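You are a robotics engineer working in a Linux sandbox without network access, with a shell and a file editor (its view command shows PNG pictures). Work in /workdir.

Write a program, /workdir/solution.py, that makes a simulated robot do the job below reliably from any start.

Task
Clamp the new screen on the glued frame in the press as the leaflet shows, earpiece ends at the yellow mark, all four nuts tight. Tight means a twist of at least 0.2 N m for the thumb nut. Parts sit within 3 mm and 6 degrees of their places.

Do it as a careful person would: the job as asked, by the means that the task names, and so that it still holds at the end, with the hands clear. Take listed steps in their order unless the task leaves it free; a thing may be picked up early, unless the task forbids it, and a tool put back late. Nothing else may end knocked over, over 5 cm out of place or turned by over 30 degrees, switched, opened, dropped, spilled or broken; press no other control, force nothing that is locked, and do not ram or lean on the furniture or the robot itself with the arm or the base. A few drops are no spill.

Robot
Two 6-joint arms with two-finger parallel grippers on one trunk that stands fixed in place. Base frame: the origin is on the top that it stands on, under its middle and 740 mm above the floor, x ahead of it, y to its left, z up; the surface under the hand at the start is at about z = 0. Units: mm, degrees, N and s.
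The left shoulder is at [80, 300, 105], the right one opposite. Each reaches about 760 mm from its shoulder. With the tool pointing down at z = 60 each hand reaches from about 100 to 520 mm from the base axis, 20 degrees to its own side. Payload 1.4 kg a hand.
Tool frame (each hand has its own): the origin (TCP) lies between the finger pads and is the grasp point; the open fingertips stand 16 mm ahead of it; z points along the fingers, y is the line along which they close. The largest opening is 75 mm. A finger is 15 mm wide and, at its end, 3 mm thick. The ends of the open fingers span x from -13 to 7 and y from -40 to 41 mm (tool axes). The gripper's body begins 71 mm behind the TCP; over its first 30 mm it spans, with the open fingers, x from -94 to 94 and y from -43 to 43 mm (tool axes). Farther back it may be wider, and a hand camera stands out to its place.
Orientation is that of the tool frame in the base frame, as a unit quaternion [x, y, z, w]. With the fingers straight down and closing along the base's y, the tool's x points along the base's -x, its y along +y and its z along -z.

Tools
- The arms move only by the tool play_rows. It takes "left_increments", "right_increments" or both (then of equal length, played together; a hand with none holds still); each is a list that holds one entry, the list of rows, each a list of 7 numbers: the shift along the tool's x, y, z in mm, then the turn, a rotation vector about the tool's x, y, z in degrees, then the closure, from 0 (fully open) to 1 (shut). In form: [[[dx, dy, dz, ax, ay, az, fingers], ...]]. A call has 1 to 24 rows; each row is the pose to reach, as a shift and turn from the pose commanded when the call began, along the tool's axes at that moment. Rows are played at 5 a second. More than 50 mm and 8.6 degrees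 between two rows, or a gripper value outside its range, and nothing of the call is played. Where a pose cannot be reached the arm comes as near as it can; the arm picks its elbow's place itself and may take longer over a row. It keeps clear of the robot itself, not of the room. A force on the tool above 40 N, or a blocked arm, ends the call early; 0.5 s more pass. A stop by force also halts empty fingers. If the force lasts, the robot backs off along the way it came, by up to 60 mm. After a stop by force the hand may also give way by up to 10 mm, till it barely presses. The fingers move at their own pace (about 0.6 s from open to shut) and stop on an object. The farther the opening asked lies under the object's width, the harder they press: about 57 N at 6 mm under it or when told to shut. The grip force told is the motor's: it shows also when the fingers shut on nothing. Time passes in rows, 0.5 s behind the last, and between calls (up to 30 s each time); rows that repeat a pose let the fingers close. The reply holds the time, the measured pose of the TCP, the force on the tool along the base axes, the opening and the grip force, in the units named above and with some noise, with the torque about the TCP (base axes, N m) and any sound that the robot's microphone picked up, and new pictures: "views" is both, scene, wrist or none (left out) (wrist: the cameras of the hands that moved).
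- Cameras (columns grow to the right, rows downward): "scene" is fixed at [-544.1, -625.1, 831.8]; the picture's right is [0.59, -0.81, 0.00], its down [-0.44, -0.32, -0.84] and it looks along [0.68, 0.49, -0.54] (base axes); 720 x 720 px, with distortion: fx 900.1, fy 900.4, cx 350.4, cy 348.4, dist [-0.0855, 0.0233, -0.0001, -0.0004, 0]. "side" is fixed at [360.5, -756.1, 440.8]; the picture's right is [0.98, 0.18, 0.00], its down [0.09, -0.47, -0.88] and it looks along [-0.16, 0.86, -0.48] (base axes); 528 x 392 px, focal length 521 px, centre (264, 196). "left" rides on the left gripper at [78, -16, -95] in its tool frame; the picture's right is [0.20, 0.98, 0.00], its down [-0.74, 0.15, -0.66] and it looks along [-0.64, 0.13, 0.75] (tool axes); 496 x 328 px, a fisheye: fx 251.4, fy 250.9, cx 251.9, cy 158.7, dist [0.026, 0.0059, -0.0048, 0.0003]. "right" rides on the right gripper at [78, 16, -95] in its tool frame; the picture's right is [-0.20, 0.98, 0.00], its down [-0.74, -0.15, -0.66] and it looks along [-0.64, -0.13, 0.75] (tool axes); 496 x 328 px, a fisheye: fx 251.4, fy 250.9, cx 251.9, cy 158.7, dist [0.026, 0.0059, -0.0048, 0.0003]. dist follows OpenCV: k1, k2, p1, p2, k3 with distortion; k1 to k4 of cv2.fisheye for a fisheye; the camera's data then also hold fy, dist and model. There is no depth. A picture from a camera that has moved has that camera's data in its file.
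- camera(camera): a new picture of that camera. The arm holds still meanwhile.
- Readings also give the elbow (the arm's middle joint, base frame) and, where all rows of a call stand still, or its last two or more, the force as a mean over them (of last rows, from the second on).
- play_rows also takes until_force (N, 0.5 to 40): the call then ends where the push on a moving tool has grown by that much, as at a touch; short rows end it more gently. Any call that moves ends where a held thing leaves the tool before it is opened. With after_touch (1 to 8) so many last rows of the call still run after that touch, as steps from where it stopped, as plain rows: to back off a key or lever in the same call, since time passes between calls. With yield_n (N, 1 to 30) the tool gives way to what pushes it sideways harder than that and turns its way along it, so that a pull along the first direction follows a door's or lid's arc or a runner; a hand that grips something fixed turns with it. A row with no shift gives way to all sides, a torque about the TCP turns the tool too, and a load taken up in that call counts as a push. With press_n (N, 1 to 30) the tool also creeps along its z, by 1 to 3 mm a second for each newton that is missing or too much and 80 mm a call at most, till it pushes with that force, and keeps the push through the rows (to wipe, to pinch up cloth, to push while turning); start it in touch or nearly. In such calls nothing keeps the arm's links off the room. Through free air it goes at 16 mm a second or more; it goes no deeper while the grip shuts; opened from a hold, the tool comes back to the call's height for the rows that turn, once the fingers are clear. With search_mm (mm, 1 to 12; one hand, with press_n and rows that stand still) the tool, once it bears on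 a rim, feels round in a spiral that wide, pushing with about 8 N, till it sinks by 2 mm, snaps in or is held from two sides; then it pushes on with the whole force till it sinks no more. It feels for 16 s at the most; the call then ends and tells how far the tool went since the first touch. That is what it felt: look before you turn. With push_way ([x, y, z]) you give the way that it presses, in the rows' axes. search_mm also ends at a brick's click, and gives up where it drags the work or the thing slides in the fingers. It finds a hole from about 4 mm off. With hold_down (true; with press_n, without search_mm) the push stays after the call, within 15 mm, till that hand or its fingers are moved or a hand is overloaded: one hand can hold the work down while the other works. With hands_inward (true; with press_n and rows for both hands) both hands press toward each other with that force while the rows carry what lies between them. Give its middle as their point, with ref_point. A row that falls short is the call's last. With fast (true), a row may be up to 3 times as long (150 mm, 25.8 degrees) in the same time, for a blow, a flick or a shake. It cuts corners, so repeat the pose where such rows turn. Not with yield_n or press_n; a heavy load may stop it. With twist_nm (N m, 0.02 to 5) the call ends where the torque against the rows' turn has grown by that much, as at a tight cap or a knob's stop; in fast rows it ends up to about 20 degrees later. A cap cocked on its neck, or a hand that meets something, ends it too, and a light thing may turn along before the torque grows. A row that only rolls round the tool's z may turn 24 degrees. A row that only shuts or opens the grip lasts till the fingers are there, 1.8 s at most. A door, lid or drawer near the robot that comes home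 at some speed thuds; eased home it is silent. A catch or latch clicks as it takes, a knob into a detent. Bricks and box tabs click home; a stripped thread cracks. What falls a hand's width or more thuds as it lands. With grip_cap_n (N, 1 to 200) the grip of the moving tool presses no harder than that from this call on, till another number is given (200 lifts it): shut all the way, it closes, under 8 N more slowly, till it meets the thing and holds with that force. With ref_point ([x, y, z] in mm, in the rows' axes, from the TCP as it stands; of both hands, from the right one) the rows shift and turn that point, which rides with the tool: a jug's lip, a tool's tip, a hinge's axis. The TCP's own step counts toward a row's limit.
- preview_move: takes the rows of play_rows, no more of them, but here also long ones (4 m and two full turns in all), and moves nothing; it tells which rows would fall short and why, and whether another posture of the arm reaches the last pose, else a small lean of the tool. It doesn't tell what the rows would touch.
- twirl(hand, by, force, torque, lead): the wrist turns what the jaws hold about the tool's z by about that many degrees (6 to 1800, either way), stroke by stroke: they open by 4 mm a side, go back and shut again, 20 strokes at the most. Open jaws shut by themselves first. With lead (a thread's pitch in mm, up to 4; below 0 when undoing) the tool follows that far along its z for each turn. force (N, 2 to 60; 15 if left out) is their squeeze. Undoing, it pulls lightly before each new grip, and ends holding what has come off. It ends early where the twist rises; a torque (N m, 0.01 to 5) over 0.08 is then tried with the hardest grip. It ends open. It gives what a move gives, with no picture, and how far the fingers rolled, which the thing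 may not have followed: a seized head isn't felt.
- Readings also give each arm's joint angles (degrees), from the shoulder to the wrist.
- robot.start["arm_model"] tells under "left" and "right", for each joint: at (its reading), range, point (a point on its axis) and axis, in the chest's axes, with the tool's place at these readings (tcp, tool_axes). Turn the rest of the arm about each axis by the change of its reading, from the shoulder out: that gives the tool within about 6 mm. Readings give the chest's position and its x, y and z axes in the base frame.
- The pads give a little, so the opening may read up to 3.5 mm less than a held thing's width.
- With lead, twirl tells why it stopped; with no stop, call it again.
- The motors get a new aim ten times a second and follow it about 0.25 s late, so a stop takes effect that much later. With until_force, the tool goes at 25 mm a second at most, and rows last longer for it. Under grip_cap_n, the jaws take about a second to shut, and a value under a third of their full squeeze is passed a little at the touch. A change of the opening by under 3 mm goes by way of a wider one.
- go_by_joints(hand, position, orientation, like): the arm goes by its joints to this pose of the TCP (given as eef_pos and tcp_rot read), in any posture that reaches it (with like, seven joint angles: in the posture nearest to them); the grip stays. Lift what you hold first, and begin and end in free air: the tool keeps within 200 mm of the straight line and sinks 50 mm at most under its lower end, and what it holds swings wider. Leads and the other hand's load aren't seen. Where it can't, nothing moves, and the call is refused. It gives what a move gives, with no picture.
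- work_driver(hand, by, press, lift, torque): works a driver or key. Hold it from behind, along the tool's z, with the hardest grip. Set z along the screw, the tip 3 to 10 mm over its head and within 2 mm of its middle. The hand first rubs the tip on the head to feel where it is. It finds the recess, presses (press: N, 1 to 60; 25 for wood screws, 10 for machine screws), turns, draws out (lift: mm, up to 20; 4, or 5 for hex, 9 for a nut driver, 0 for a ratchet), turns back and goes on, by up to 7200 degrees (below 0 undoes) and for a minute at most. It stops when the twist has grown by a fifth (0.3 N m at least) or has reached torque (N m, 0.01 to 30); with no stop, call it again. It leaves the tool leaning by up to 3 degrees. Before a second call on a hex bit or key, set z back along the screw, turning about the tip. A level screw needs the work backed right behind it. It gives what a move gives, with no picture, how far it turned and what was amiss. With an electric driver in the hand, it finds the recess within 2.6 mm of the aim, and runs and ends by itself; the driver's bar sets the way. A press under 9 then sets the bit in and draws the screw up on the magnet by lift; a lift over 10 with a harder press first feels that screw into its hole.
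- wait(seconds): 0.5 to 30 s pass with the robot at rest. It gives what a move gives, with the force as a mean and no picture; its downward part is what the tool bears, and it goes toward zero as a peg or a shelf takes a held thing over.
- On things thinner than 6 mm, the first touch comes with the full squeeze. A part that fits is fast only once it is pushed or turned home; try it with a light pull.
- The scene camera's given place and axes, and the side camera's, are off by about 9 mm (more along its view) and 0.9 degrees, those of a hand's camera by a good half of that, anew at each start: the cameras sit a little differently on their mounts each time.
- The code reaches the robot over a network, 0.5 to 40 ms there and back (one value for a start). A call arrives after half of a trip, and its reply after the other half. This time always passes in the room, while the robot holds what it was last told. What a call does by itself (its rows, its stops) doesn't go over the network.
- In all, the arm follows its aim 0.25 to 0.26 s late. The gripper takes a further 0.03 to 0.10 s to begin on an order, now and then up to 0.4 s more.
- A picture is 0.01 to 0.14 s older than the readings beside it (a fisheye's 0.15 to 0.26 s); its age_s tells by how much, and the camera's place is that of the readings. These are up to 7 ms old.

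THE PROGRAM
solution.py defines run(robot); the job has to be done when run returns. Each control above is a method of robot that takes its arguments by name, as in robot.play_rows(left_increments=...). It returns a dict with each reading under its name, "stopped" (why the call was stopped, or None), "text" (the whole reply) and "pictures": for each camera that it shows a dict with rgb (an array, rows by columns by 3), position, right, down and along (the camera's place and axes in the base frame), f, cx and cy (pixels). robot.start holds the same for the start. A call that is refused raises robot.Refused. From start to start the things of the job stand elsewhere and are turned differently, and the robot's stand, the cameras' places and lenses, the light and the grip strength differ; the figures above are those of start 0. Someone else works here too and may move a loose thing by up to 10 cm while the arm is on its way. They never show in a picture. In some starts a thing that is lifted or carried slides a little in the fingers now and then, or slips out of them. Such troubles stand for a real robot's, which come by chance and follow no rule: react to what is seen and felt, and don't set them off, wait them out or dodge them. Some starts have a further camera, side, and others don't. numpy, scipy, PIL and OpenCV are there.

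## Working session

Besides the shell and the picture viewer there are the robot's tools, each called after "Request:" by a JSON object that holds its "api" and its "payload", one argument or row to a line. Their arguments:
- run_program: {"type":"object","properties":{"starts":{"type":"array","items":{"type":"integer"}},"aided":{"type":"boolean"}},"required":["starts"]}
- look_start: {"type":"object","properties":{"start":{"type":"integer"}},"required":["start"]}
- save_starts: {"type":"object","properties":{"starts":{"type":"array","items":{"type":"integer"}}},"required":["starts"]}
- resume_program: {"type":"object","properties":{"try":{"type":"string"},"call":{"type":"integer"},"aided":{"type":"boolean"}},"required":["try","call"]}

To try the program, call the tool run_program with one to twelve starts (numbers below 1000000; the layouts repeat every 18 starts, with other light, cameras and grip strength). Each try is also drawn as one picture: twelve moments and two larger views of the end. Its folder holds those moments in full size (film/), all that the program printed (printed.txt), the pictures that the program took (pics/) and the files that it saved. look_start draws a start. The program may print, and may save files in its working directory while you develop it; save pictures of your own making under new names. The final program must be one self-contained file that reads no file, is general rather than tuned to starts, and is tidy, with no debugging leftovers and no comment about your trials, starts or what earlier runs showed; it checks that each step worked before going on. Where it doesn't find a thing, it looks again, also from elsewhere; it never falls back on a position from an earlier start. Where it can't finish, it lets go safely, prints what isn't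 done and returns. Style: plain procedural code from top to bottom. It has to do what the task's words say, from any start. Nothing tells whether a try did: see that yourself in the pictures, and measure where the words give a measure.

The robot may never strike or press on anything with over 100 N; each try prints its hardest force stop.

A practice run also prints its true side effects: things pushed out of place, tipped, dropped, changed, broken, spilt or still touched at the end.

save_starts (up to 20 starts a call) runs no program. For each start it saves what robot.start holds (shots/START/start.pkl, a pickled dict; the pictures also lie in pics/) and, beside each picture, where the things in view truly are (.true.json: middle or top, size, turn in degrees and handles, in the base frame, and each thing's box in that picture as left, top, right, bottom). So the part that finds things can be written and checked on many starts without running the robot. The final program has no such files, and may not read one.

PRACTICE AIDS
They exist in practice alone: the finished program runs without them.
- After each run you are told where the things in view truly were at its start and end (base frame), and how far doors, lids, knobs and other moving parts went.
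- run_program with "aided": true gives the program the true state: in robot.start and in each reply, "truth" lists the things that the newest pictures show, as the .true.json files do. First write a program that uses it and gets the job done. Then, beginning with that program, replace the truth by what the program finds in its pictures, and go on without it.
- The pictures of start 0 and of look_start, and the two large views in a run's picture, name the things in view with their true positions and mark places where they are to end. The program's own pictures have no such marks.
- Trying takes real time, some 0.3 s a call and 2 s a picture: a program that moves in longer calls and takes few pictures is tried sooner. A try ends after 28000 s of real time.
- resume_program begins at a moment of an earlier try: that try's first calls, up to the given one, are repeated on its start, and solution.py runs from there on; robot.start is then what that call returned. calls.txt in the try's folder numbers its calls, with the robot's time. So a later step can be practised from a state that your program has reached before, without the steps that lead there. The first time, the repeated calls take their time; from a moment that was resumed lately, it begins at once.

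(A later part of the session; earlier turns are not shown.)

```bash
cd /workdir && cat src/d_parts.py src/e_planning.py
```

```text
# ---------------------------------------------------------------- the parts
# A part's frame lies in the middle of its coloured body, z up, y along its length toward the earpiece end.
# body: its convex hull; solid: that with its stem; foot: the height of its frame over what it stands on; bores: its
# holes, as radius and centre; cue, edge: its colour and the cue for its outline; marks: what it looks like from
# above, as colour, points and weight.

def patch(half_x, half_y, height, centre=(0, 0)):
    grid = np.meshgrid(np.arange(-half_x, half_x + 0.1, 2), np.arange(-half_y, half_y + 0.1, 2), height)
    return np.stack(grid, -1).reshape(-1, 3) + [*centre, 0]


def round_kind(name, cue, body, bore, stem=(0, 0), edge=None):
    radius, _, half = body.max(0)
    marks = [(cue, np.vstack([ring(share * radius, half) for share in (0.6, 0.8)]), 1),
             (cue, np.vstack([ring(radius + gap, 0) for gap in (6, 9)]), -1)]
    return Record(name=name, cue=cue, edge=edge or cue, body=body, solid=np.vstack([body, ring(stem[0], -half - stem[1])]),
                  marks=marks, half=half, foot=half + stem[1], width=2 * radius, length=2 * radius, round=True,
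                  symmetric=True, bores=[(bore, (0, 0))] if bore else [])


def long_kind(name, cue, width, length, height, rounding, marks=(), bores=()):
    def rim(gap):
        return sample_line(oblong(width / 2 + gap, length / 2 + gap, height / 2, rounding=rounding), 2)[0]

    body = slab(width / 2, length / 2, -height / 2, height / 2, rounding=rounding)
    own = [(cue, rim(-1.2), 0.6), *marks] if marks else [(cue, patch(width / 2 - 2, length / 2 - 2, height / 2), 1)]
    return Record(name=name, cue=cue, edge=cue, body=body, solid=body, marks=own + [(cue, np.vstack([rim(8), rim(12)]), -1)],
                  half=height / 2, foot=height / 2, width=width, length=length, round=False, symmetric=not marks, bores=bores)


PEG = round_kind('stop peg', crimson, lathe((6, -12), (6, 5), (3, 12)), None, stem=(2.8, 10), edge=ruddy)
PAD = long_kind('bed pad', grassy, 58, 124, 6, 8)
FRAME = long_kind('glued frame', white, 58, 124, 7, 8, [(orange, patch(5, 5, 1, (0, -48)), 0.6)])
SCREEN = long_kind('new screen', white, 58, 124, 4, 8, [
    (white, np.vstack([patch(22, 0, 2, (0, y)) for y in (49.5, 59)]), 0.5), (white, patch(20, 0, 2, (0, -49.5)), -0.4),
    (orange, patch(4, 52, 2), -4)])
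PLATE = long_kind('pressure plate', orange, 58, 124, 12, 8)
BAR = long_kind('clamp bar', azure, 18, 128, 10, 1, bores=[(3.8, (0, 52)), (3.8, (0, -52))])
SPACER = round_kind('spacer', white, lathe((8, -4.5), (8, 4.5)), 3.4, edge=paler)
NUT = round_kind('thumb nut', brassy, lathe((13, -4), (13, 4)), 3.2, stem=(7, 6))
KINDS = [PEG, PAD, FRAME, SCREEN, PLATE, BAR, SPACER, NUT]   # in the order of the leaflet

PEG.goals = [shift(x, y, PRESS_TOP + PEG.half) for x, y in HOLES]
PAD.goals, FRAME.goals, SCREEN.goals, PLATE.goals = ([shift(0, 0, height)] for height in (27, 33.5, 39, 47))
BAR.goals = [shift(0, y, 58) @ turn('z', np.pi / 2) for y in (38, -38)]
SPACER.goals = [shift(x, y, 67.5) for x, y in STUDS]
NUT.goals = [shift(x, y, 82) for x, y in STUDS]

# What is known of the table: the leaflet's pose, and as records of kind and pose the loose parts, those in the press
# and those that a closer look did not bear out.
TABLE = Record(leaflet=shift(152, 0, 0) @ turn('y', np.radians(30)), loose=[], placed=[], mistaken=[])
LEAFLET = np.array([[0, 210, 320], [0, 210, 0], [0, -210, 0], [0, -210, 320.0]])


def solid(part):
    return apply(part.pose, part.kind.solid)


def enter_part(heights, part):
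    """Enter a part in a map; a long one in slices, since it may lean."""
    kind = part.kind
    if kind.round or part.pose[2, 2] > 0.999:
        raise_map(heights, solid(part))
    else:
        for x in np.linspace(-1, 1, 4) * kind.width * 3 / 8:
            for y in np.linspace(-1, 1, 8) * kind.length * 7 / 16:
                raise_map(heights, apply(part.pose, slab(kind.width / 8, kind.length / 16, -kind.half, kind.half, (x, y))))


def floor_map(without=None):
    """Heights of all that a part can lie on."""
    heights = np.zeros(MAP_SIZE, np.float32)
    for body in [MAT, PRESS, RACK, oblong(125, 4, RAIL_TOP, (0, 170)), oblong(125, 4, RAIL_TOP, (0, 240))]:
        raise_map(heights, body)
    for part in TABLE.placed:
        if part is not without:
            enter_part(heights, part)
    return heights


def table_map(without=None):
    """Heights of the station and of all parts but one."""
    heights = floor_map(without)
    for stud in STUDS:
        raise_map(heights, ring(3, STUD_TOP, stud))
    for part in TABLE.loose:
        if part is not without:
            enter_part(heights, part)
    return heights


def part_edges(kind, view, transform):
    """The outline and the bores of a part, for fit_pose."""
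    eye = inverse(transform)[:3, 3]
    step = np.linalg.norm(eye) / view.focal[0]
    edges = [(*sample_line(outline(kind.body, eye), step * (1.5 if kind.round else 3)), kind.edge)]
    face = np.sign(eye[2])
    if abs(eye[2]) > 0.3 * np.linalg.norm(eye) and step < 0.87:
        edges += [(*sample_line(ring(radius, face * kind.half, centre)[::int(face)], 1.0), dark) for radius, centre in kind.bores]
    return [(points, directions, cue, ~hidden(view, apply(view.camera @ transform, points))) for points, directions, cue in edges]


def mean_colour(cue, points, view):
    """How strongly the points that a view shows have a colour: the sum and their number."""
    spots = pixels(view, apply(inverse(view.camera), points))
    column, row = np.round(spots[in_mask(view.free, spots) & ~hidden(view, points)]).astype(int).T
    return cue(view.rgb[row, column]).sum(), len(row)


def colour_match(kind, pose, views):
    """How well the colours in the views fit a part at this pose, from about 0 to 1."""
    def mean(cue, points_for):
        total, count = np.sum([mean_colour(cue, apply(pose, points_for(view)), view) for view in views], 0)
        return total / max(count, 6)

    def drawn_in(view):
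        points, _ = sample_line(outline(kind.body, (inverse(pose) @ view.camera)[:3, 3]), 2)
        return points * (1 - 2.5 / np.abs(kind.body).max(0))

    if kind.symmetric:
        return mean(kind.cue, drawn_in) if kind is not SPACER else (mean(white, drawn_in) + mean(pale, drawn_in)) / 2
    return sum(weight * mean(cue, lambda view: points) for cue, points, weight in kind.marks)


def views_of(point, views, most):
    """The nearest views that show this point."""
    seen = []
    for view in views:
        local = apply(inverse(view.camera), point + np.vstack([np.eye(3), -np.eye(3)]) * 6)
        seen.append((np.linalg.norm(local[0]) / (in_mask(view.free, pixels(view, local)).mean() + 1e-6), len(seen)))
    return [views[k] for distance, k in sorted(seen)[:most] if distance < min(600, 1.7 * min(seen)[0])]


def resting_poses(kind, place, heading, floor):
    """Ways in which a part may lie at a place, as (pose, spread for the fit, head start in the score)."""
    under = patch(kind.width / 2, kind.length / 2, 0)
    under = apply(turn('z', heading), under[np.linalg.norm(under, axis=1) < (kind.width / 2 + 4 if kind.round else 999)])
    heights = height_at(floor, under[:, :2] + place)
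    levels = set(heights[np.linalg.norm(under, axis=1) < 7].tolist()) if kind.round else {heights.max()}
    ways = [(shift(*place, level + kind.foot) @ turn('z', heading), [8, 8, 1.2, 0.01, 0.01, 0.15], 0.08) for level in levels]
    for level in levels if kind.round else []:
        for angle in np.arange(4 if kind is SPACER else 8) * np.pi / 4:
            lean = turn('z', angle) @ turn('y', np.radians(45 if kind is NUT else 90))
            pose = shift(*place, level - apply(lean, kind.solid)[:, 2].min()) @ lean
            ways.append((pose, [8, 8, 1.2, 0.01, 0.03 if kind is PEG else 0.015, 0.5], 0))
    if kind not in (PEG, NUT) and np.ptp(heights) > 3:
        # Over a step it may lean: the lowest plane that clears the floor under it, for a few middles of weight.
        angle, rise = (a.ravel() for a in np.meshgrid(np.arange(48) * np.pi / 24, np.tan(np.radians(np.arange(2, 46, 2)))))
        slopes = np.stack([np.cos(angle), np.sin(angle)], 1) * rise[:, None]
        lifts = (heights - slopes @ under[:, :2].T).max(1)
        for k in {np.argmin(lifts + slopes @ middle[:2]) for middle in ring(4, 0, count=4)}:
            lean = turn('z', angle[k]) @ turn('y', -np.arctan(rise[k])) @ turn('z', heading - angle[k])
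            if rise[k] > 0.05:
                ways.append((shift(*place, lifts[k] + kind.foot) @ lean,
                             [5, 5, 2, 0.2, 0.2, 0.1] if kind.round else [8, 8, 2, 0.03, 0.08, 0.15], 0.02))
    if not kind.symmetric:
        ways += [(pose @ turn('z', np.pi), spread, bonus) for pose, spread, bonus in ways]
    return ways


def fit_part(kind, pose, spread, views, reaches):
    """Fit a part to views; spread is along and about level axes that have the part's heading."""
    frame = shift(pose[:3, 3]) @ turn('z', heading_of(pose))
    lean = inverse(frame) @ pose

    def edges(view, transform):
        return [(apply(lean, points), directions @ lean[:3, :3].T, cue, clear)
                for points, directions, cue, clear in part_edges(kind, view, transform @ lean)]

    fit = fit_pose(frame, spread, views, lambda view, poses: inverse(view.camera) @ poses, edges, reaches,
                   0.8 if len(views) > 1 else 0.05)
    fit.kind, fit.pose = kind, fit.pose @ lean
    fit.colour = colour_match(kind, fit.pose, views)
    return fit


def settled(pose, height, view):
    """A nearly level pose made level, and moved along the line of sight to its height."""
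    sight = pose[:3, 3] - view.camera[:3, 3]
    return shift(pose[:3, 3] + sight * (height - pose[2, 3]) / min(sight[2], -0.6 * np.linalg.norm(sight))) @ turn('z', heading_of(pose))


def best_fit(kind, place, heading, views, floor, reaches=(7, 5, 3, 2)):
    """The part as it lies at about this place, or None."""
    views = views_of(np.append(place, height_at(floor, place) + kind.foot), views, 3)
    fits = []
    for pose, spread, bonus in resting_poses(kind, place, heading, floor) if views else []:
        fit = fit_part(kind, pose, spread, views, reaches)
        fit.merit = fit.score + 0.3 * fit.colour + bonus
        if abs(fit.pose[2, 2]) > 0.997 and abs(fit.pose[2, 3] - pose[2, 3]) < 3:
            fit.pose = settled(fit.pose, pose[2, 3], views[0])
        fits.append(fit)
    return max(fits, key=lambda fit: fit.merit, default=None)


def top_view(views, cues, lift, floor, grid):
    """How strongly each colour shows, over all views, at a given height above each cell of a grid."""
    points = np.dstack([grid, height_at(floor, grid) + lift]).astype(np.float32)
    totals, weights = {cue: np.zeros(grid.shape[:2], np.float32) for cue in cues}, 1e-3
    for view in views:
        local = points @ view.camera[:3, :3] - view.camera[:3, 3] @ view.camera[:3, :3]
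        spots = pixels(view, local).astype(np.float32)
        mask = view.free.copy()
        blank_out(view, mask, apply(inverse(view.camera) @ TABLE.leaflet, LEAFLET), 2)
        weight = cv2.remap(mask.astype(np.float32), spots, None, cv2.INTER_NEAREST) * ramp(-np.linalg.norm(local, axis=2), -600, -200) ** 2
        for cue in cues:
            totals[cue] += weight * cv2.remap(cue(view.rgb).astype(np.float32), spots, None, cv2.INTER_LINEAR)
        weights = weights + weight
    return {cue: (total / weights).astype(np.float32) for cue, total in totals.items()}


def likely_places(kind, colours, grid, cell):
    """Places and headings where the top view looks like this kind of part, the best first."""
    headings = np.radians(np.arange(0, 1 if kind.round else 180 if kind.symmetric else 360, 6))
    half = int((kind.length / 2 + 24) / cell)
    scores = []
    for heading in headings:
        stencils = {cue: np.zeros((2 * half + 1, 2 * half + 1), np.float32) for cue, _, _ in kind.marks}
        for cue, points, weight in kind.marks:
            cells = np.round(apply(turn('z', heading), points)[:, :2] / cell).astype(int) + half
            np.add.at(stencils[cue], tuple(cells.T), weight / len(points))
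        scores.append(sum(cv2.filter2D(colours[cue], -1, stencil, borderType=cv2.BORDER_CONSTANT)
                          for cue, stencil in stencils.items()))
    best, chosen, places = np.max(scores, 0), np.argmax(scores, 0), []
    while best.max() > 0.25 and len(places) < (12 if kind.round else 4 if kind.symmetric else 8):
        spot = np.unravel_index(np.argmax(best), best.shape)
        places.append((grid[spot], headings[chosen[spot]], float(best[spot])))
        across = apply(turn('z', -places[-1][1]), np.dstack([grid - grid[spot], 0 * best]))
        best[(np.abs(across[..., 0]) < 0.8 * kind.width + 8) & (np.abs(across[..., 1]) < 0.8 * kind.length + 8)] = 0
    return places


def overlaps(part, other):
    """Whether the middle of a part lies in another, seen from above."""
    hull = cv2.convexHull(solid(other)[:, :2].astype(np.float32))
    return cv2.pointPolygonTest(hull, part.pose[:2, 3].tolist(), True) > -4


def free_goals(kind):
    """The places in the press that still lack a part of this kind."""
    return [goal for goal in kind.goals if not any(part.pose is goal for part in TABLE.placed)]


def find_parts(views):
    """List anew the loose parts that the views show."""
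    cell, floor, found, kinds, TABLE.loose = 3.0, floor_map(), [], [kind for kind in KINDS if free_goals(kind)], []
    grid = np.stack(np.meshgrid(np.arange(-430, 330, cell), np.arange(-650, 590, cell), indexing='ij'), -1)
    colours = top_view(views, {mark[0] for kind in kinds if kind is not PEG for mark in kind.marks}, 10, floor, grid)
    if PEG in kinds:
        colours.update(top_view(views, [crimson], 17, floor, grid))
    for kind in kinds:
        for place, heading, likeness in likely_places(kind, colours, grid, cell):
            fit = best_fit(kind, place, heading, views, floor)
            if fit and fit.score > 0.45 and fit.colour > 0.45:
                fit.merit += 0.5 * min(likeness, 0.9) + (0 if kind.round else 0.3)
                fit.merit -= 0.3 * sum(other.kind is kind and overlaps(fit, other) for other in TABLE.mistaken)
                found.append(fit)
    for part in sorted(found, key=lambda fit: -fit.merit):
        known = sum(other.kind is part.kind for other in TABLE.loose)
        rivals = TABLE.loose + [other for other in TABLE.placed if other.kind is part.kind]
        if known < len(free_goals(part.kind)) and not any(overlaps(part, other) for other in rivals):
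            TABLE.loose.append(part)


def find_leaflet(views):
    def edges(view, transform):
        return [(*sample_line(LEAFLET, 12, closed=False), white, True)]

    fit = fit_pose(TABLE.leaflet, [10, 15, 3, 0.02, 0.05, 0.05], views, lambda view, poses: inverse(view.camera) @ poses,
                   edges, (14, 10, 6, 4, 3), 1.0)
    TABLE.leaflet = fit.pose
    return fit


# ---------------------------------------------------------------- room for the gripper

# A finger at depths along the tool's z: its back edge (x) and its thickness. Its front face is at x = 5.5.
FINGER_DEPTH = np.array([-62, -51, -47, -38, -21, -12, 0, 16.0])
FINGER_BACK = np.array([-98, -98, -80, -60, -40, -31, -20, -6.0])
FINGER_THICKNESS = np.array([26, 24.5, 22, 18, 11, 7.7, 5.7, 3.0])
MARGINS = (1.5, 4, 8)
HOVER = 45.0


def gripper_points(opening, arm):
    """Points on the gripper, its camera and its wrist, in tool axes."""
    points = []
    for depth in (16, 12, 7, 1, -5, -12, -19, -26, -33, -40, -46, -51, -62):
        back, thick = np.interp(depth, FINGER_DEPTH, FINGER_BACK), np.interp(depth, FINGER_DEPTH, FINGER_THICKNESS)
        for x in np.linspace(back, 5.5, int((5.5 - back) / 7) + 2):
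            across = np.linspace(0, thick, int(thick / 7) + 2) if x in (back, 5.5) else (0, thick)
            points += [(x, side * (opening / 2 + y), depth) for y in across for side in (-1, 1)]
    points += [(x, y, z) for x in np.linspace(-98, 5, 9) for y in np.linspace(-56, 56, 9) for z in (-64, -100)]
    camera = apply(arm.mount, np.stack(np.meshgrid(*[[-13, 0, 13]] * 3), -1).reshape(-1, 3))
    stalk = np.linspace(arm.mount[:3, 3] + [0, 0, 2], [-15, 0, -108], 12)
    wrist = np.vstack([ring(radius, depth, (-44, 0), 12) for radius, depth in ((35, -125), (60, -150), (70, -200))])
    return np.vstack([points, camera, stalk, wrist])


def foot_of(arm):
    return twist(arm.error[10:16]) @ arm.base @ shift(60, 300 * arm.side, 0)


def obstacle_maps(without=None):
    """Heights of all that stands in the way but one part, widened by each of the margins."""
    heights = table_map(without)
    for rise in range(0, 320, 8):
        edge = apply(TABLE.leaflet, [[-4, -215, rise], [-4, 215, rise]])
        raise_map(heights, np.vstack([edge, edge + [150, 0, 0]]), edge[0, 2] + 7)
    for arm in ARMS:
        raise_map(heights, apply(foot_of(arm), ring(56, 160)))
        raise_map(heights, apply(foot_of(arm), ring(62, 400, (-105, -300 * arm.side))))
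    return [widened(heights, margin) for margin in MARGINS]


def crowding(poses, points, maps):
    """0 where the points have room all round, more where they have less, infinite where they would touch."""
    placed = apply(poses, points)
    remoteness = ramp(np.linalg.norm(points - [0, 0, 10], axis=1), 15, 90)
    cost = np.zeros(len(poses))
    for heights, margin, price in zip(maps, MARGINS, (np.inf, 2.0, 0.7)):
        cost[np.any(placed[..., 2] < height_at(heights, placed) + 2 * margin * remoteness, axis=1)] += price
    return cost


def pose_costs(arm, poses, opening, maps):
    """How awkward it is for an arm to come straight down to each of these poses; infinite where it cannot."""
    room = np.minimum(joint_room(joints_for(arm, poses)), joint_room(joints_for(arm, shift(HOVER * UP) @ poses)) + 2)
    cost = np.where(room > 1.5, 4 * ramp(-room, -10, -1) ** 2, np.inf)
    cost += ramp(np.linalg.norm(poses[:, :2, 3] - foot_of(arm)[:2, 3], axis=1), 350, 650) * 1.5
    usable = np.isfinite(cost)
    sight = apply(poses[usable], np.linspace([[8, y, 8] for y in (-6, 0, 6)], [arm.mount[:3, 3]] * 3, 35).reshape(-1, 3))
    cost[usable] += crowding(poses[usable], gripper_points(opening, arm), maps)
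    cost[usable] += 1.5 * np.any(sight[..., 2] < height_at(maps[0], sight), 1)
    return cost


# ---------------------------------------------------------------- choosing a grasp

FINGER_FACE = np.array([(x, 0, z) for z in np.arange(16, -12, -1.0)
                        for x in np.arange(5.5, np.interp(z, FINGER_DEPTH, FINGER_BACK), -1.0)])
TIP_HEIGHT = {PEG: 4.0, PAD: 1.0, FRAME: 0.5, SCREEN: -1.0, NUT: -1.0}   # of the fingertips over a part's underside, if not 2 mm


def pinch(yaw, tilt, half, tip):
    """Tool pose, from a body's middle, with the fingertips at a height over its underside and the pads centred on it."""
    face = apply(pointing(yaw, tilt), FINGER_FACE)
    lowest = face[:, 2].min()
    middle = face[face[:, 2] < lowest + min(2 * half - tip, 12)].mean(0)
    return shift(-middle[0], -middle[1], tip - half - lowest) @ pointing(yaw, tilt)


def turns_of(kind):
    """The turns about its z that leave a part looking the same."""
    return turn('z', np.radians(np.arange(0, 360, 10 if kind.round else 180 if kind.symmetric else 360)))


def upright(kind, pose):
    """The same pose, described with the part's z up where its two faces are alike."""
    return pose @ turn('y', np.pi) if pose[2, 2] < 0 and kind in (SPACER, BAR) else pose


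def grasps(part):
    """Ways to take a part, as (its possible poses, the tool's pose in the part's frame, a price)."""
    kind, pose = part.kind, upright(part.kind, part.pose)
    if pose[2, 2] > 0.5:
        tilts = (-30, -20, -10, 0, 7, 14, 21, 28, 35, 42)
        offsets = (0,) if kind.round else (0, -8, 8, -16, 16, -24, 24) if kind is BAR else (0, -7, 7, -14, 14)
        return [(pose @ turns_of(kind), shift(0, offset, 0) @ pinch(yaw, tilt, kind.half, TIP_HEIGHT.get(kind, 2.0)),
                 ((tilt - 8) / 25) ** 2 + (offset / 18) ** 2)
                for yaw in ((0,) if kind.round else (90,) if kind.symmetric else (90, -90)) for tilt in tilts for offset in offsets]
    ways = []   # a round part on its side: the fingers close across it and lean along its axis
    axis = pose[:3, 2]
    heading = np.degrees(np.arctan2(axis[1], axis[0]))
    level = shift(pose[:3, 3]) @ turn('z', np.radians(heading)) @ turn('y', np.arccos(axis[2]))
    for lying in [level] if kind is PEG else [level, level @ turn('y', np.pi)]:
        for yaw in (0, 180):
            for tilt in (-34, -30, -25, -20, 35, 40, 44, 48):
                tool = shift(apply(lying, [[0, 0, -2 if kind is PEG else 0]])[0]) @ pinch(heading + yaw, tilt, kind.width / 2, 1.5)
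                ways.append(((lying @ turn('z', np.radians(yaw)))[None], inverse(lying @ turn('z', np.radians(yaw))) @ tool, 1.0))
    return ways


def best_seat(arm, kind, grasp, maps):
    """The cheapest place in the press for a part in this grasp, as (cost, goal, the part's pose there)."""
    goals = free_goals(kind)
    seats = (np.array(goals)[:, None] @ turns_of(kind)).reshape(-1, 4, 4)
    cost = pose_costs(arm, seats @ grasp, kind.width + 7, maps)
    best = int(np.argmin(cost))
    return cost[best], goals[best // len(turns_of(kind))], seats[best]


def open_width(kind):
    return min(75.0, kind.width + 20)


def cheapest(plans):
    return min((plan for plan in plans if plan and np.isfinite(plan.cost)), key=lambda plan: plan.cost, default=None)


def plan_pick(part, arms, maps, onward):
    """The cheapest way to take a part, or None; onward(arm, grasp) is the cost of bringing it where it is to go."""
    plans = []
    for arm in arms:
        for poses, grasp, price in grasps(part):
            costs = pose_costs(arm, poses @ grasp, open_width(part.kind), maps)
            if np.isfinite(costs.min()):
                costs += 2 * np.minimum(np.abs(joints_for(arm, shift(HOVER * UP) @ poses @ grasp) - arm.joints).max(1), 0.4)
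                plans.append(Record(arm=arm, part=part, pose=poses[np.argmin(costs)], grasp=grasp, direct=True,
                                    cost=price + 0.7 * costs.min() + onward(arm, grasp)))
    return cheapest(plans)


def plan_direct(part, arms, maps):
    return plan_pick(part, arms, maps, lambda arm, grasp: best_seat(arm, part.kind, grasp, maps)[0])


def spare_places(kind, maps):
    """Poses in which a part would lie with room around it, each with the cost of taking it on to the press."""
    grid = np.stack(np.meshgrid(np.arange(-230, 121, 10), np.arange(-330, 331, 10)), -1).reshape(-1, 2)
    room = sum(height_at(cv2.distanceTransform((maps[0] == level).astype(np.uint8), cv2.DIST_L2, 5), grid)
               for level in (0, MAT_TOP)) - kind.length / 2
    merit = np.where(room > 14, np.minimum(room, 45) - 0.1 * np.linalg.norm(grid - [-120, 0], axis=1), -np.inf)
    places = []
    while np.isfinite(merit.max()) and len(places) < (8 if kind.round else 16):
        spot = grid[np.argmax(merit)]
        merit[np.linalg.norm(grid - spot, axis=1) < 70] = -np.inf
        for heading in np.radians([0] if kind.round else [0, 45, 90, 135]):
            pose = shift(*spot, height_at(maps[0], spot) + kind.foot) @ turn('z', heading)
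            onward = plan_direct(Record(kind=kind, pose=pose), ARMS, maps)
            if onward:
                places.append((pose, onward.cost))
    return places


def best_rest(arm, kind, grasp, maps, places):
    """The cheapest spare place for a part in this grasp, as (cost, the part's pose there).

    A spacer or nut may be let go leaning, since it then drops onto its foot.
    """
    poses, prices = [], []
    for lean in (0, -15, 15, -30, 30, -42, 42) if kind is SPACER else (0, -10, 10) if kind is NUT else (0,):
        leaning = twist([0, 0, 0, *np.radians(lean) * grasp[:3, 1]])
        leaning = shift(0, 0, -apply(leaning, kind.solid)[:, 2].min() - kind.foot) @ leaning
        for pose, onward in places:
            poses += list(pose @ (turns_of(kind) if kind.round else turn('z', np.array([0, np.pi]))) @ leaning)
            prices += [onward + abs(lean) / 15] * (len(poses) - len(prices))
    if not poses:
        return np.inf, None
    cost = prices + 0.7 * pose_costs(arm, np.array(poses) @ grasp, kind.width + 12, maps)
    return cost.min(), poses[np.argmin(cost)]


def plan_move(part, arms):
    """Take a part straight to the press or, where that is awkward, first to a spare place. None if neither can be done."""
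    maps = obstacle_maps(part)
    direct = plan_direct(part, arms, maps)
    worth = 9 if part.kind is PEG else 3.5   # a peg that is set down on its pin may topple
    if direct and direct.cost < worth + 3.5:
        return direct
    places = spare_places(part.kind, maps)
    relay = plan_pick(part, arms, maps, lambda arm, grasp: worth + best_rest(arm, part.kind, grasp, maps, places)[0])
    if relay:
        relay.direct = False
    return cheapest([direct, relay])
```

```bash
cd /workdir && cat src/b_vision.py
```

```text
# ---------------------------------------------------------------- hand cameras

# Edge of a finger as its hand's camera sees it (tool axes, y from the finger's inner face), and the difference
# between the finger nearer to the camera and the farther one.
FINGER_EDGE = np.array([[-51.48, 2.33, -35.28], [-9.16, -0.09, 12.26], [4.97, 0.23, 16.0], [5.13, 2.94, 15.88],
                        [5.37, 7.66, -11.76], [5.26, 24.41, -51.64], [4.15, 25.3, -58.02]])
FINGER_EDGE_SKEW = np.array([[0, -0.17, 0], [1.28, 0, 1.47], [0, 0, 0], [0, 0, 0], [0.21, -0.24, 0],
                             [0.06, -1.22, 2.26], [-0.64, -0.48, 0]])


def pixels(view, points):
    """Where points in the camera's frame lie in its fisheye picture."""
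    spread = np.maximum(np.hypot(points[..., 0], points[..., 1]), 1e-9)
    angle = np.arctan2(spread, points[..., 2])
    bent = angle * np.polyval(view.bending, np.minimum(angle ** 2, 2.5))
    return points[..., :2] * (bent / spread)[..., None] * view.focal + view.centre


def rays(view, spots):
    """Directions, in the frame of the press, in which these pixels look."""
    flat = (np.asarray(spots, float) - view.centre) / view.focal
    bent = np.linalg.norm(flat, axis=-1, keepdims=True)
    angle = bent
    for _ in range(6):
        angle = bent / np.polyval(view.bending, angle ** 2)
    return np.concatenate([unit(flat) * np.sin(angle), np.cos(angle)], -1) @ view.camera[:3, :3].T


def on_level(view, spots, height):
    """Points at this height that show at these pixels."""
    eye, way = view.camera[:3, 3], rays(view, spots)
    return eye + way * (height - eye[2]) / np.minimum(way[..., 2:], -1e-3)


def in_mask(mask, spots):
    column, row = np.round(spots).astype(int).T
    return mask[np.clip(row, 0, mask.shape[0] - 1), np.clip(column, 0, mask.shape[1] - 1)]


def sample_line(corners, step, closed=True):
    """Evenly spaced points along a polygon, and its direction at each."""
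    corners = np.vstack([corners, corners[:1]]) if closed else np.asarray(corners)
    sides = np.diff(corners, axis=0)
    ends = np.concatenate([[0], np.cumsum(np.linalg.norm(sides, axis=1))])
    count = max(8, int(ends[-1] / step))
    at = (np.arange(count) + 0.5) * ends[-1] / count
    side = np.searchsorted(ends, at) - 1
    return corners[side] + unit(sides[side]) * (at - ends[side])[:, None], unit(sides[side])


def finger_edge(arm, side, opening):
    return (FINGER_EDGE + side * arm.side * FINGER_EDGE_SKEW + [0, opening / 2, 0]) * [1, side, 1]


def blank_out(view, mask, polygon, grow):
    """Clear a polygon, given in the camera's frame, from a mask."""
    canvas = mask.view(np.uint8)
    corners = [np.round(pixels(view, sample_line(polygon, 3)[0])).astype(np.int32)]
    cv2.fillPoly(canvas, corners, 0)
    cv2.polylines(canvas, corners, True, 0, 2 * grow + 1)


def make_view(arm, picture):
    """A picture with the camera's pose and masks of where it shows anything (whole) and the room (free)."""
    view = Record(arm=arm, rgb=picture['rgb'].astype(np.float32) * arm.balance, joints=arm.joints, opening=arm.opening,
                  focal=np.array([picture['f'], picture['fy']]), centre=np.array([picture['cx'], picture['cy']]),
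                  bending=np.append(np.flip(picture['dist']), 1), camera=true_pose(arm, arm.joints) @ arm.mount,
                  heights=None)
    row, column = np.indices(view.rgb.shape[:2])
    view.whole = np.hypot(column - view.centre[0], row - view.centre[1]) < 1.07 * view.focal[0]
    view.whole[:3] = view.whole[-3:] = view.whole[:, :3] = view.whole[:, -3:] = False
    view.free = view.whole.copy()
    gripper = [np.array([[5, -65, -62], [5, 65, -62], [5, 65, -110], [5, -65, -110]])]
    for side in (-1, 1):
        edge = finger_edge(arm, side, arm.opening)
        gripper.append(np.vstack([edge, edge[-1] - 16 * UP, edge[0] - 45 * UP]))
    for polygon in gripper:
        blank_out(view, view.free, apply(inverse(arm.mount), polygon), 3)
    return view


# ---------------------------------------------------------------- maps of heights, in cells of 1 mm

MAP_CORNER, MAP_SIZE = np.array([-540, -800]), (960, 1500)


def raise_map(heights, points, top=None):
    """Enter a convex body in a map."""
    hull = cv2.convexHull(np.round((points[:, :2] - MAP_CORNER)[:, ::-1] * 16).astype(np.int32))
    column, row, width, height = cv2.boundingRect(np.clip(hull // 16, 0, np.flip(MAP_SIZE) - 2))
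    window = heights[row:row + height + 1, column:column + width + 1]
    layer = np.zeros_like(window)
    cv2.fillConvexPoly(layer, hull - [16 * column, 16 * row], float(points[:, 2].max() if top is None else top), shift=4)
    np.maximum(window, layer, out=window)


def height_at(heights, points):
    cell = np.clip(np.round(points[..., :2] - MAP_CORNER).astype(int), 0, np.array(MAP_SIZE) - 1)
    return heights[cell[..., 0], cell[..., 1]]


def widened(heights, margin):
    reach = np.arange(-int(margin), int(margin) + 1)
    return cv2.dilate(heights, (np.hypot(reach, reach[:, None]) <= margin).astype(np.uint8))


def hidden(view, points):
    """Which of these points lie, for a view, behind what its map of heights holds."""
    if view.heights is None:
        return np.zeros(len(points), bool)
    along = points[:, None] + unit(view.camera[:3, 3] - points)[:, None] * np.geomspace(4, 130, 70)[:, None]
    return np.any(along[..., 2] < height_at(view.heights, along) - 0.5, 1)


# ---------------------------------------------------------------- fitting shapes to edges

def ring(radius, height, centre=(0, 0), count=36):
    angle = np.arange(count) * 2 * np.pi / count
    return np.stack([centre[0] + radius * np.cos(angle), centre[1] + radius * np.sin(angle), height + 0 * angle], 1)


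def lathe(*profile, centre=(0, 0)):
    """Points of a convex body of revolution, from pairs of radius and height."""
    return np.vstack([ring(radius, height, centre) for radius, height in profile])


def oblong(half_x, half_y, height, centre=(0, 0), rounding=0.0):
    """Corners of a level rectangle, counterclockwise."""
    angle = (np.arange(4)[:, None] + np.linspace(0, 1, 7 if rounding else 1)).ravel() * np.pi / 2
    corner = np.repeat([[1, 1], [-1, 1], [-1, -1], [1, -1]], len(angle) // 4, 0) * [half_x - rounding, half_y - rounding]
    flat = centre + corner + rounding * np.stack([np.cos(angle), np.sin(angle)], 1)
    return np.column_stack([flat, np.full(len(flat), height)])


def slab(half_x, half_y, bottom, top, centre=(0, 0), rounding=0.0):
    return np.vstack([oblong(half_x, half_y, height, centre, rounding) for height in (bottom, top)])


def outline(points, eye):
    """Those points of a convex body that form its outline, counterclockwise as seen from the eye."""
    sight = points - eye
    ahead = -UP if np.all(unit(sight)[:, 2] < -0.05) else unit(unit(sight).mean(0))
    across = unit(np.cross(ahead, np.eye(3)[np.argmin(np.abs(ahead))]))
    flat = sight @ np.stack([across, np.cross(across, ahead)], 1) / np.maximum(sight @ ahead, 1e-3)[:, None]
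    return points[cv2.convexHull((1000 * flat).astype(np.float32), returnPoints=False)[:, 0]]


def find_edges(view, spots, normals, reach, cue):
    """Along each normal, the offset and strength of the best edge where the cue is high within and low without."""
    offsets = np.arange(-reach - 3, reach + 3.1, 0.5)
    tangents = normals[:, ::-1] * [1, -1]
    profile = sum(cv2.remap(view.rgb, ((spots + aside * tangents)[:, None] + offsets[:, None] * normals[:, None])
                            .astype(np.float32), None, cv2.INTER_LINEAR, borderMode=cv2.BORDER_REPLICATE)
                  for aside in (-0.8, 0, 0.8)) / 3
    likeness = cue(profile)
    change = np.linalg.norm(profile[:, 7:-3] - profile[:, 3:-7], axis=2)
    drop = np.clip(likeness[:, :-10] - likeness[:, 10:], 0, 1)[:, 1:-1]
    before, middle, after = change[:, :-2], change[:, 1:-1], change[:, 2:]
    strength = np.where((middle >= before) & (middle >= after), middle * drop, 0)
    offsets = offsets[6:-6]
    best = np.arange(len(spots)), np.argmax(np.sqrt(strength) * (1 - 0.4 * np.abs(offsets) / reach), 1)
    fraction = (before[best] - after[best]) / np.minimum(before[best] - 2 * middle[best] + after[best], -1e-6)
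    return offsets[best[1]] + 0.25 * np.clip(fraction, -1, 1), strength[best]


def fit_pose(guess, spread, views, to_camera, edges, reaches, slack=0.05, whole=False):
    """Move a pose until a model's edges lie on those in the pictures.

    spread says how far off the guess may be along and about its own axes, slack by how many pixels each picture.
    to_camera(view, poses) gives the transforms from the model to the camera; edges(view, transform) lists the model's
    edges as (points, directions, cue, which are not hidden). With whole, edges count also where the fingers show.
    The result holds the pose and how many of the points in sight match.
    """
    pose = guess
    nudge = np.array([1e-3] * 3 + [1e-5] * 3)
    nudges = twist(np.vstack([0 * nudge, np.diag(nudge)]))
    # Unknowns: the step of the pose, how far outward all edges seem to lie, and the shift of each picture.
    firmness = np.diag(np.concatenate([spread, [0.25], [slack] * 2 * len(views)]) ** -2.0)
    step = np.zeros(len(firmness))
    for reach in reaches:
        slopes, gaps, sighted = [np.zeros((0, len(step)))], [np.zeros(0)], 0
        for view, column in zip(views, range(7, len(step), 2)):
            transforms, moved = to_camera(view, pose @ nudges), step[column:column + 2]
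            mask = view.whole if whole else view.free
            for points, directions, cue, clear in edges(view, transforms[0]):
                spots = pixels(view, apply(transforms, points))
                normals = unit(pixels(view, apply(transforms[0], points + 0.2 * directions)) - spots[0])[:, ::-1] * [-1, 1]
                shown = in_mask(mask, spots[0]) & clear
                if not shown.any():
                    continue
                spots, normals = spots[:, shown] + moved, normals[shown]
                gap, strength = find_edges(view, spots[0], normals, reach, cue)
                found = (strength > 4) & in_mask(mask, spots[0] + gap[:, None] * normals)
                slope = np.zeros((len(gap), len(step)))
                slope[:, :6] = ((spots[1:] - spots[0]) * normals).sum(2).T / nudge
                slope[:, 6], slope[:, column:column + 2] = 1, normals
                slopes.append(slope[found])
                gaps.append((gap + normals @ moved)[found])
                sighted += len(gap)
        slope, gap = np.vstack(slopes), np.concatenate(gaps)
        drift, step[:6] = np.append(step_between(guess, pose), 0 * step[6:]), 0
        for _ in range(6):
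            weight = 2 / (1 + ((slope @ step - gap) / max(reach / 5, 0.5)) ** 2) / max(1, reach / 3) ** 2
            step = np.linalg.solve(slope.T * weight @ slope + firmness, slope.T * weight @ gap - firmness @ drift)
        pose = pose @ twist(step[:6])
    misses = slope @ step - gap
    matched = int(np.sum(np.abs(misses) < 0.9))
    return Record(pose=pose, sighted=sighted, matched=matched, share=matched / max(sighted, 12), bias=step[6],
                  score=np.exp(-2 * misses ** 2).sum() / max(sighted, 12), certainty=(slope.T * weight @ slope)[:6, :6])


# ---------------------------------------------------------------- colours

def ramp(value, low, high):
    return np.clip((value - low) / (high - low), 0, 1)


def bright(rgb):
    return rgb.mean(-1) / 30


def dark(rgb):
    return -bright(rgb)


def shares(rgb):
    """The three colours as shares of the strongest one, and that one's strength."""
    strength = rgb.max(-1)
    return (*np.moveaxis(rgb, -1, 0) / (strength + 4), strength)


def yellow(rgb):
    red, green, blue, _ = shares(rgb)
    return ramp(np.minimum(red, 1.2 * green) - blue, 0.33, 0.58) * ramp(green, 0.55, 0.7)


def crimson(rgb):
    red, green, blue, strength = shares(rgb)
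    return ramp(red - green, 0.15, 0.5) * ramp(blue / (green + 0.05), 0.4, 0.6) * ramp(strength, 15, 35)


def ruddy(rgb):
    """Crimson also where the shade makes it black."""
    return crimson(rgb) - rgb[..., 1] / 50


def orange(rgb):
    red, green, blue, strength = shares(rgb)
    return ramp(red - green, 0.2, 0.38) * ramp(-blue / (green + 0.05), -0.7, -0.45) * ramp(strength, 15, 35)


def brassy(rgb):
    red, green, blue, strength = shares(rgb)
    matt = ramp(1 - blue / (green + 0.02), 0.33, 0.55) * ramp(green, 0.55, 0.68) * ramp(red, 0.6, 0.75)
    gleaming = ramp(green - blue, 0.1, 0.25) * ramp(green, 0.88, 0.94) * ramp(red, 0.8, 0.9) * ramp(strength, 130, 170)
    return np.maximum(matt * ramp(strength, 15, 30), gleaming)


def azure(rgb):
    red, _, blue, strength = shares(rgb)
    return ramp(blue - red, 0.2, 0.48) * ramp(rgb[..., 2] / (rgb[..., 1] + 4), 1.1, 1.35) * ramp(strength, 15, 35)


def grassy(rgb):
    red, green, blue, strength = shares(rgb)
    return ramp(green - np.maximum(red, blue), 0.16, 0.3) * ramp(strength, 15, 35)


def white(rgb):
    return ramp(rgb.min(-1), 75, 140) * ramp(rgb[..., 2] / (rgb.max(-1) + 1), 0.68, 0.86)


def pale(rgb):
    """White also in the shade."""
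    return ramp(rgb.min(-1), 45, 100) * ramp(rgb.min(-1) / (rgb.max(-1) + 1), 0.62, 0.8)


def paler(rgb):
    return rgb.min(-1) / 25


# ---------------------------------------------------------------- the station

MAT_TOP, RAIL_TOP, PRESS_TOP, STUD_TOP = 8.0, 15.0, 24.0, 77.0
MAT, PRESS, MARK = slab(135, 380, 0, MAT_TOP), oblong(68, 100, PRESS_TOP), oblong(30, 7, PRESS_TOP, (0, 89))
RACK = oblong(13, 117, 20, (15, -245))
HOLES = [(35.5, 52), (35.5, -52), (0, 68.5), (0, -68.5), (-35.5, 52), (-35.5, -52)]
STUDS = [(52, 38), (-52, -38), (52, -38), (-52, 38)]


def station_edges(view, transform):
    eye = inverse(transform)[:3, 3]
    holes = [sample_line(ring(3, PRESS_TOP, hole), 3) for hole in HOLES]
    edges = [(*sample_line(PRESS, 6), bright), (*sample_line(MARK, 3), yellow), (*sample_line(RACK, 12), white),
             (*sample_line(outline(MAT, eye), 12), dark), (*map(np.vstack, zip(*holes)), dark)]
    return [(points, directions, cue, ~hidden(view, points)) for points, directions, cue in edges]


def fit_station(view, tool, spread, reaches):
    """The pose of the TCP at which the press, its mark and its mat lie as the picture shows them."""
    return fit_pose(tool, np.repeat([spread, spread / 300], 3), [view], lambda v, poses: inverse(poses @ v.arm.mount),
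                    station_edges, reaches)


def blobs(likeness, least):
    """Pixel coordinates of each connected patch that has at least so many pixels."""
    count, labels, stats, _ = cv2.connectedComponentsWithStats((likeness > 0.5).astype(np.uint8))
    return [np.argwhere(labels == k)[:, ::-1] for k in range(1, count) if stats[k, cv2.CC_STAT_AREA] >= least]


def spot_press(view):
    """Try each patch that could be the yellow mark; gives pairs of a fit and the robot's base as seen from the press."""
    found = []
    for patch in blobs(yellow(view.rgb) * view.free, 40):
        middle, sides, angle = cv2.minAreaRect(on_level(view, patch, PRESS_TOP)[:, :2].astype(np.float32))
        if 42 < max(sides) < 85 and 7 < min(sides) < 26:
            for heading in angle + 90 * (sides[1] > sides[0]) + np.array([0, 180]):
                base = inverse(shift(*middle, 0) @ turn('z', np.radians(heading)) @ shift(0, -89, 0))
                found.append((fit_station(view, base @ view.camera @ inverse(view.arm.mount), 30, (14, 12, 9, 6, 4, 3, 2)),
                              base @ view.arm.base))
    return found


def calibrate_mount(arm, views):
    """Find where the camera sits on its gripper from the fingers' edges against the wall."""
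    def edges(view, transform):
        lines = [sample_line(finger_edge(arm, side, view.opening)[::side], 3, closed=False) for side in (-1, 1)]
        return [(points[2:-2], -directions[2:-2], dark, True) for points, directions in lines]

    return fit_pose(arm.mount, [5, 5, 5, 0.006, 0.006, 0.006], views, lambda view, poses: inverse(poses), edges,
                    (20, 14, 10, 6, 4, 3, 2, 2), whole=True)


def new_arm(name, side):
    skew = turn('z', np.radians(-11.69 * side))
    mount = shift(-2, 0, 0) @ skew @ shift(79.5, 0, -95.3) @ turn('y', np.radians(-41)) @ turn('z', np.pi / 2)
    return Record(name=name, side=side, mount=mount, held=None, balance=np.ones(3, np.float32), base=np.eye(4),
                  error=0 * ERROR_SPREAD, sights=[], sighted=np.zeros(6), missed=np.zeros(6),
                  joints=None, command=None, droop=np.zeros(6), opening=75.0, closure=0.0, force=np.zeros(3), torque=np.zeros(3))


def add_sight(arm, joints, fit):
    """Learn from a fitted pose of the TCP, in each direction as much as its picture tells."""
    doubt = inverse(fit.certainty / 10 + 1e-6 * np.eye(6)) + np.diag(np.repeat([0.7, 0.003], 3) ** 2)
    arm.sights.append((joints, fit.pose, np.linalg.cholesky(inverse(doubt))))
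    learn_arm_error(arm)
    arm.sighted, arm.missed = joints, step_between(modelled_pose(arm, joints, arm.error), fit.pose)


def take_bearings(view, spread=3.0, reaches=(6, 4, 3, 2), least=25):
    """Correct the camera's pose in a view, and the arm's error model, by what the view shows of the station."""
    arm = view.arm
    fit = fit_station(view, modelled_pose(arm, view.joints, arm.error), spread, reaches)
    good = fit.matched >= least and fit.share > 0.55
    if good:
        add_sight(arm, view.joints, fit)
    view.camera = true_pose(arm, view.joints) @ arm.mount
    view.fit = fit  #D
    return good


def calibrate_arm(arm, views):
    """Find the press in a round of views, then the arm's errors and the camera's colour cast. False if it is not seen."""
    found = [(fit, base, view) for view in views for fit, base in spot_press(view) if fit.matched > 120]
    if not found:
        return False
    fit, arm.base, first = max(found, key=lambda entry: entry[0].matched)
    add_sight(arm, first.joints, fit)
    for least in (110, 60, 25):
        before = len(arm.sights)
        for view in sorted(views, key=lambda view: np.linalg.norm(view.joints - first.joints)):
            take_bearings(view, least / 8, (14, 10, 8, 6, 4, 3, 2) if least > 25 else (8, 6, 4, 3, 2), least)
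        if len(arm.sights) > before:
            del arm.sights[:before]
    mat = np.stack(np.meshgrid(np.arange(-120, 121, 15), np.arange(-360, 361, 15), MAT_TOP), -1).reshape(-1, 3)
    colours = []
    for view in views:
        spots = pixels(view, apply(inverse(view.camera), mat))
        column, row = np.round(spots[in_mask(view.free, spots)]).astype(int).T
        colours.append(view.rgb[row, column])
    colours = np.vstack(colours)
    colours = colours[colours.max(1) < np.percentile(colours.max(1), 60)]
    arm.balance = (np.array([58, 60, 66]) / np.median(colours, 0)).astype(np.float32)
    for view in views:
        view.rgb *= arm.balance
    return True
```

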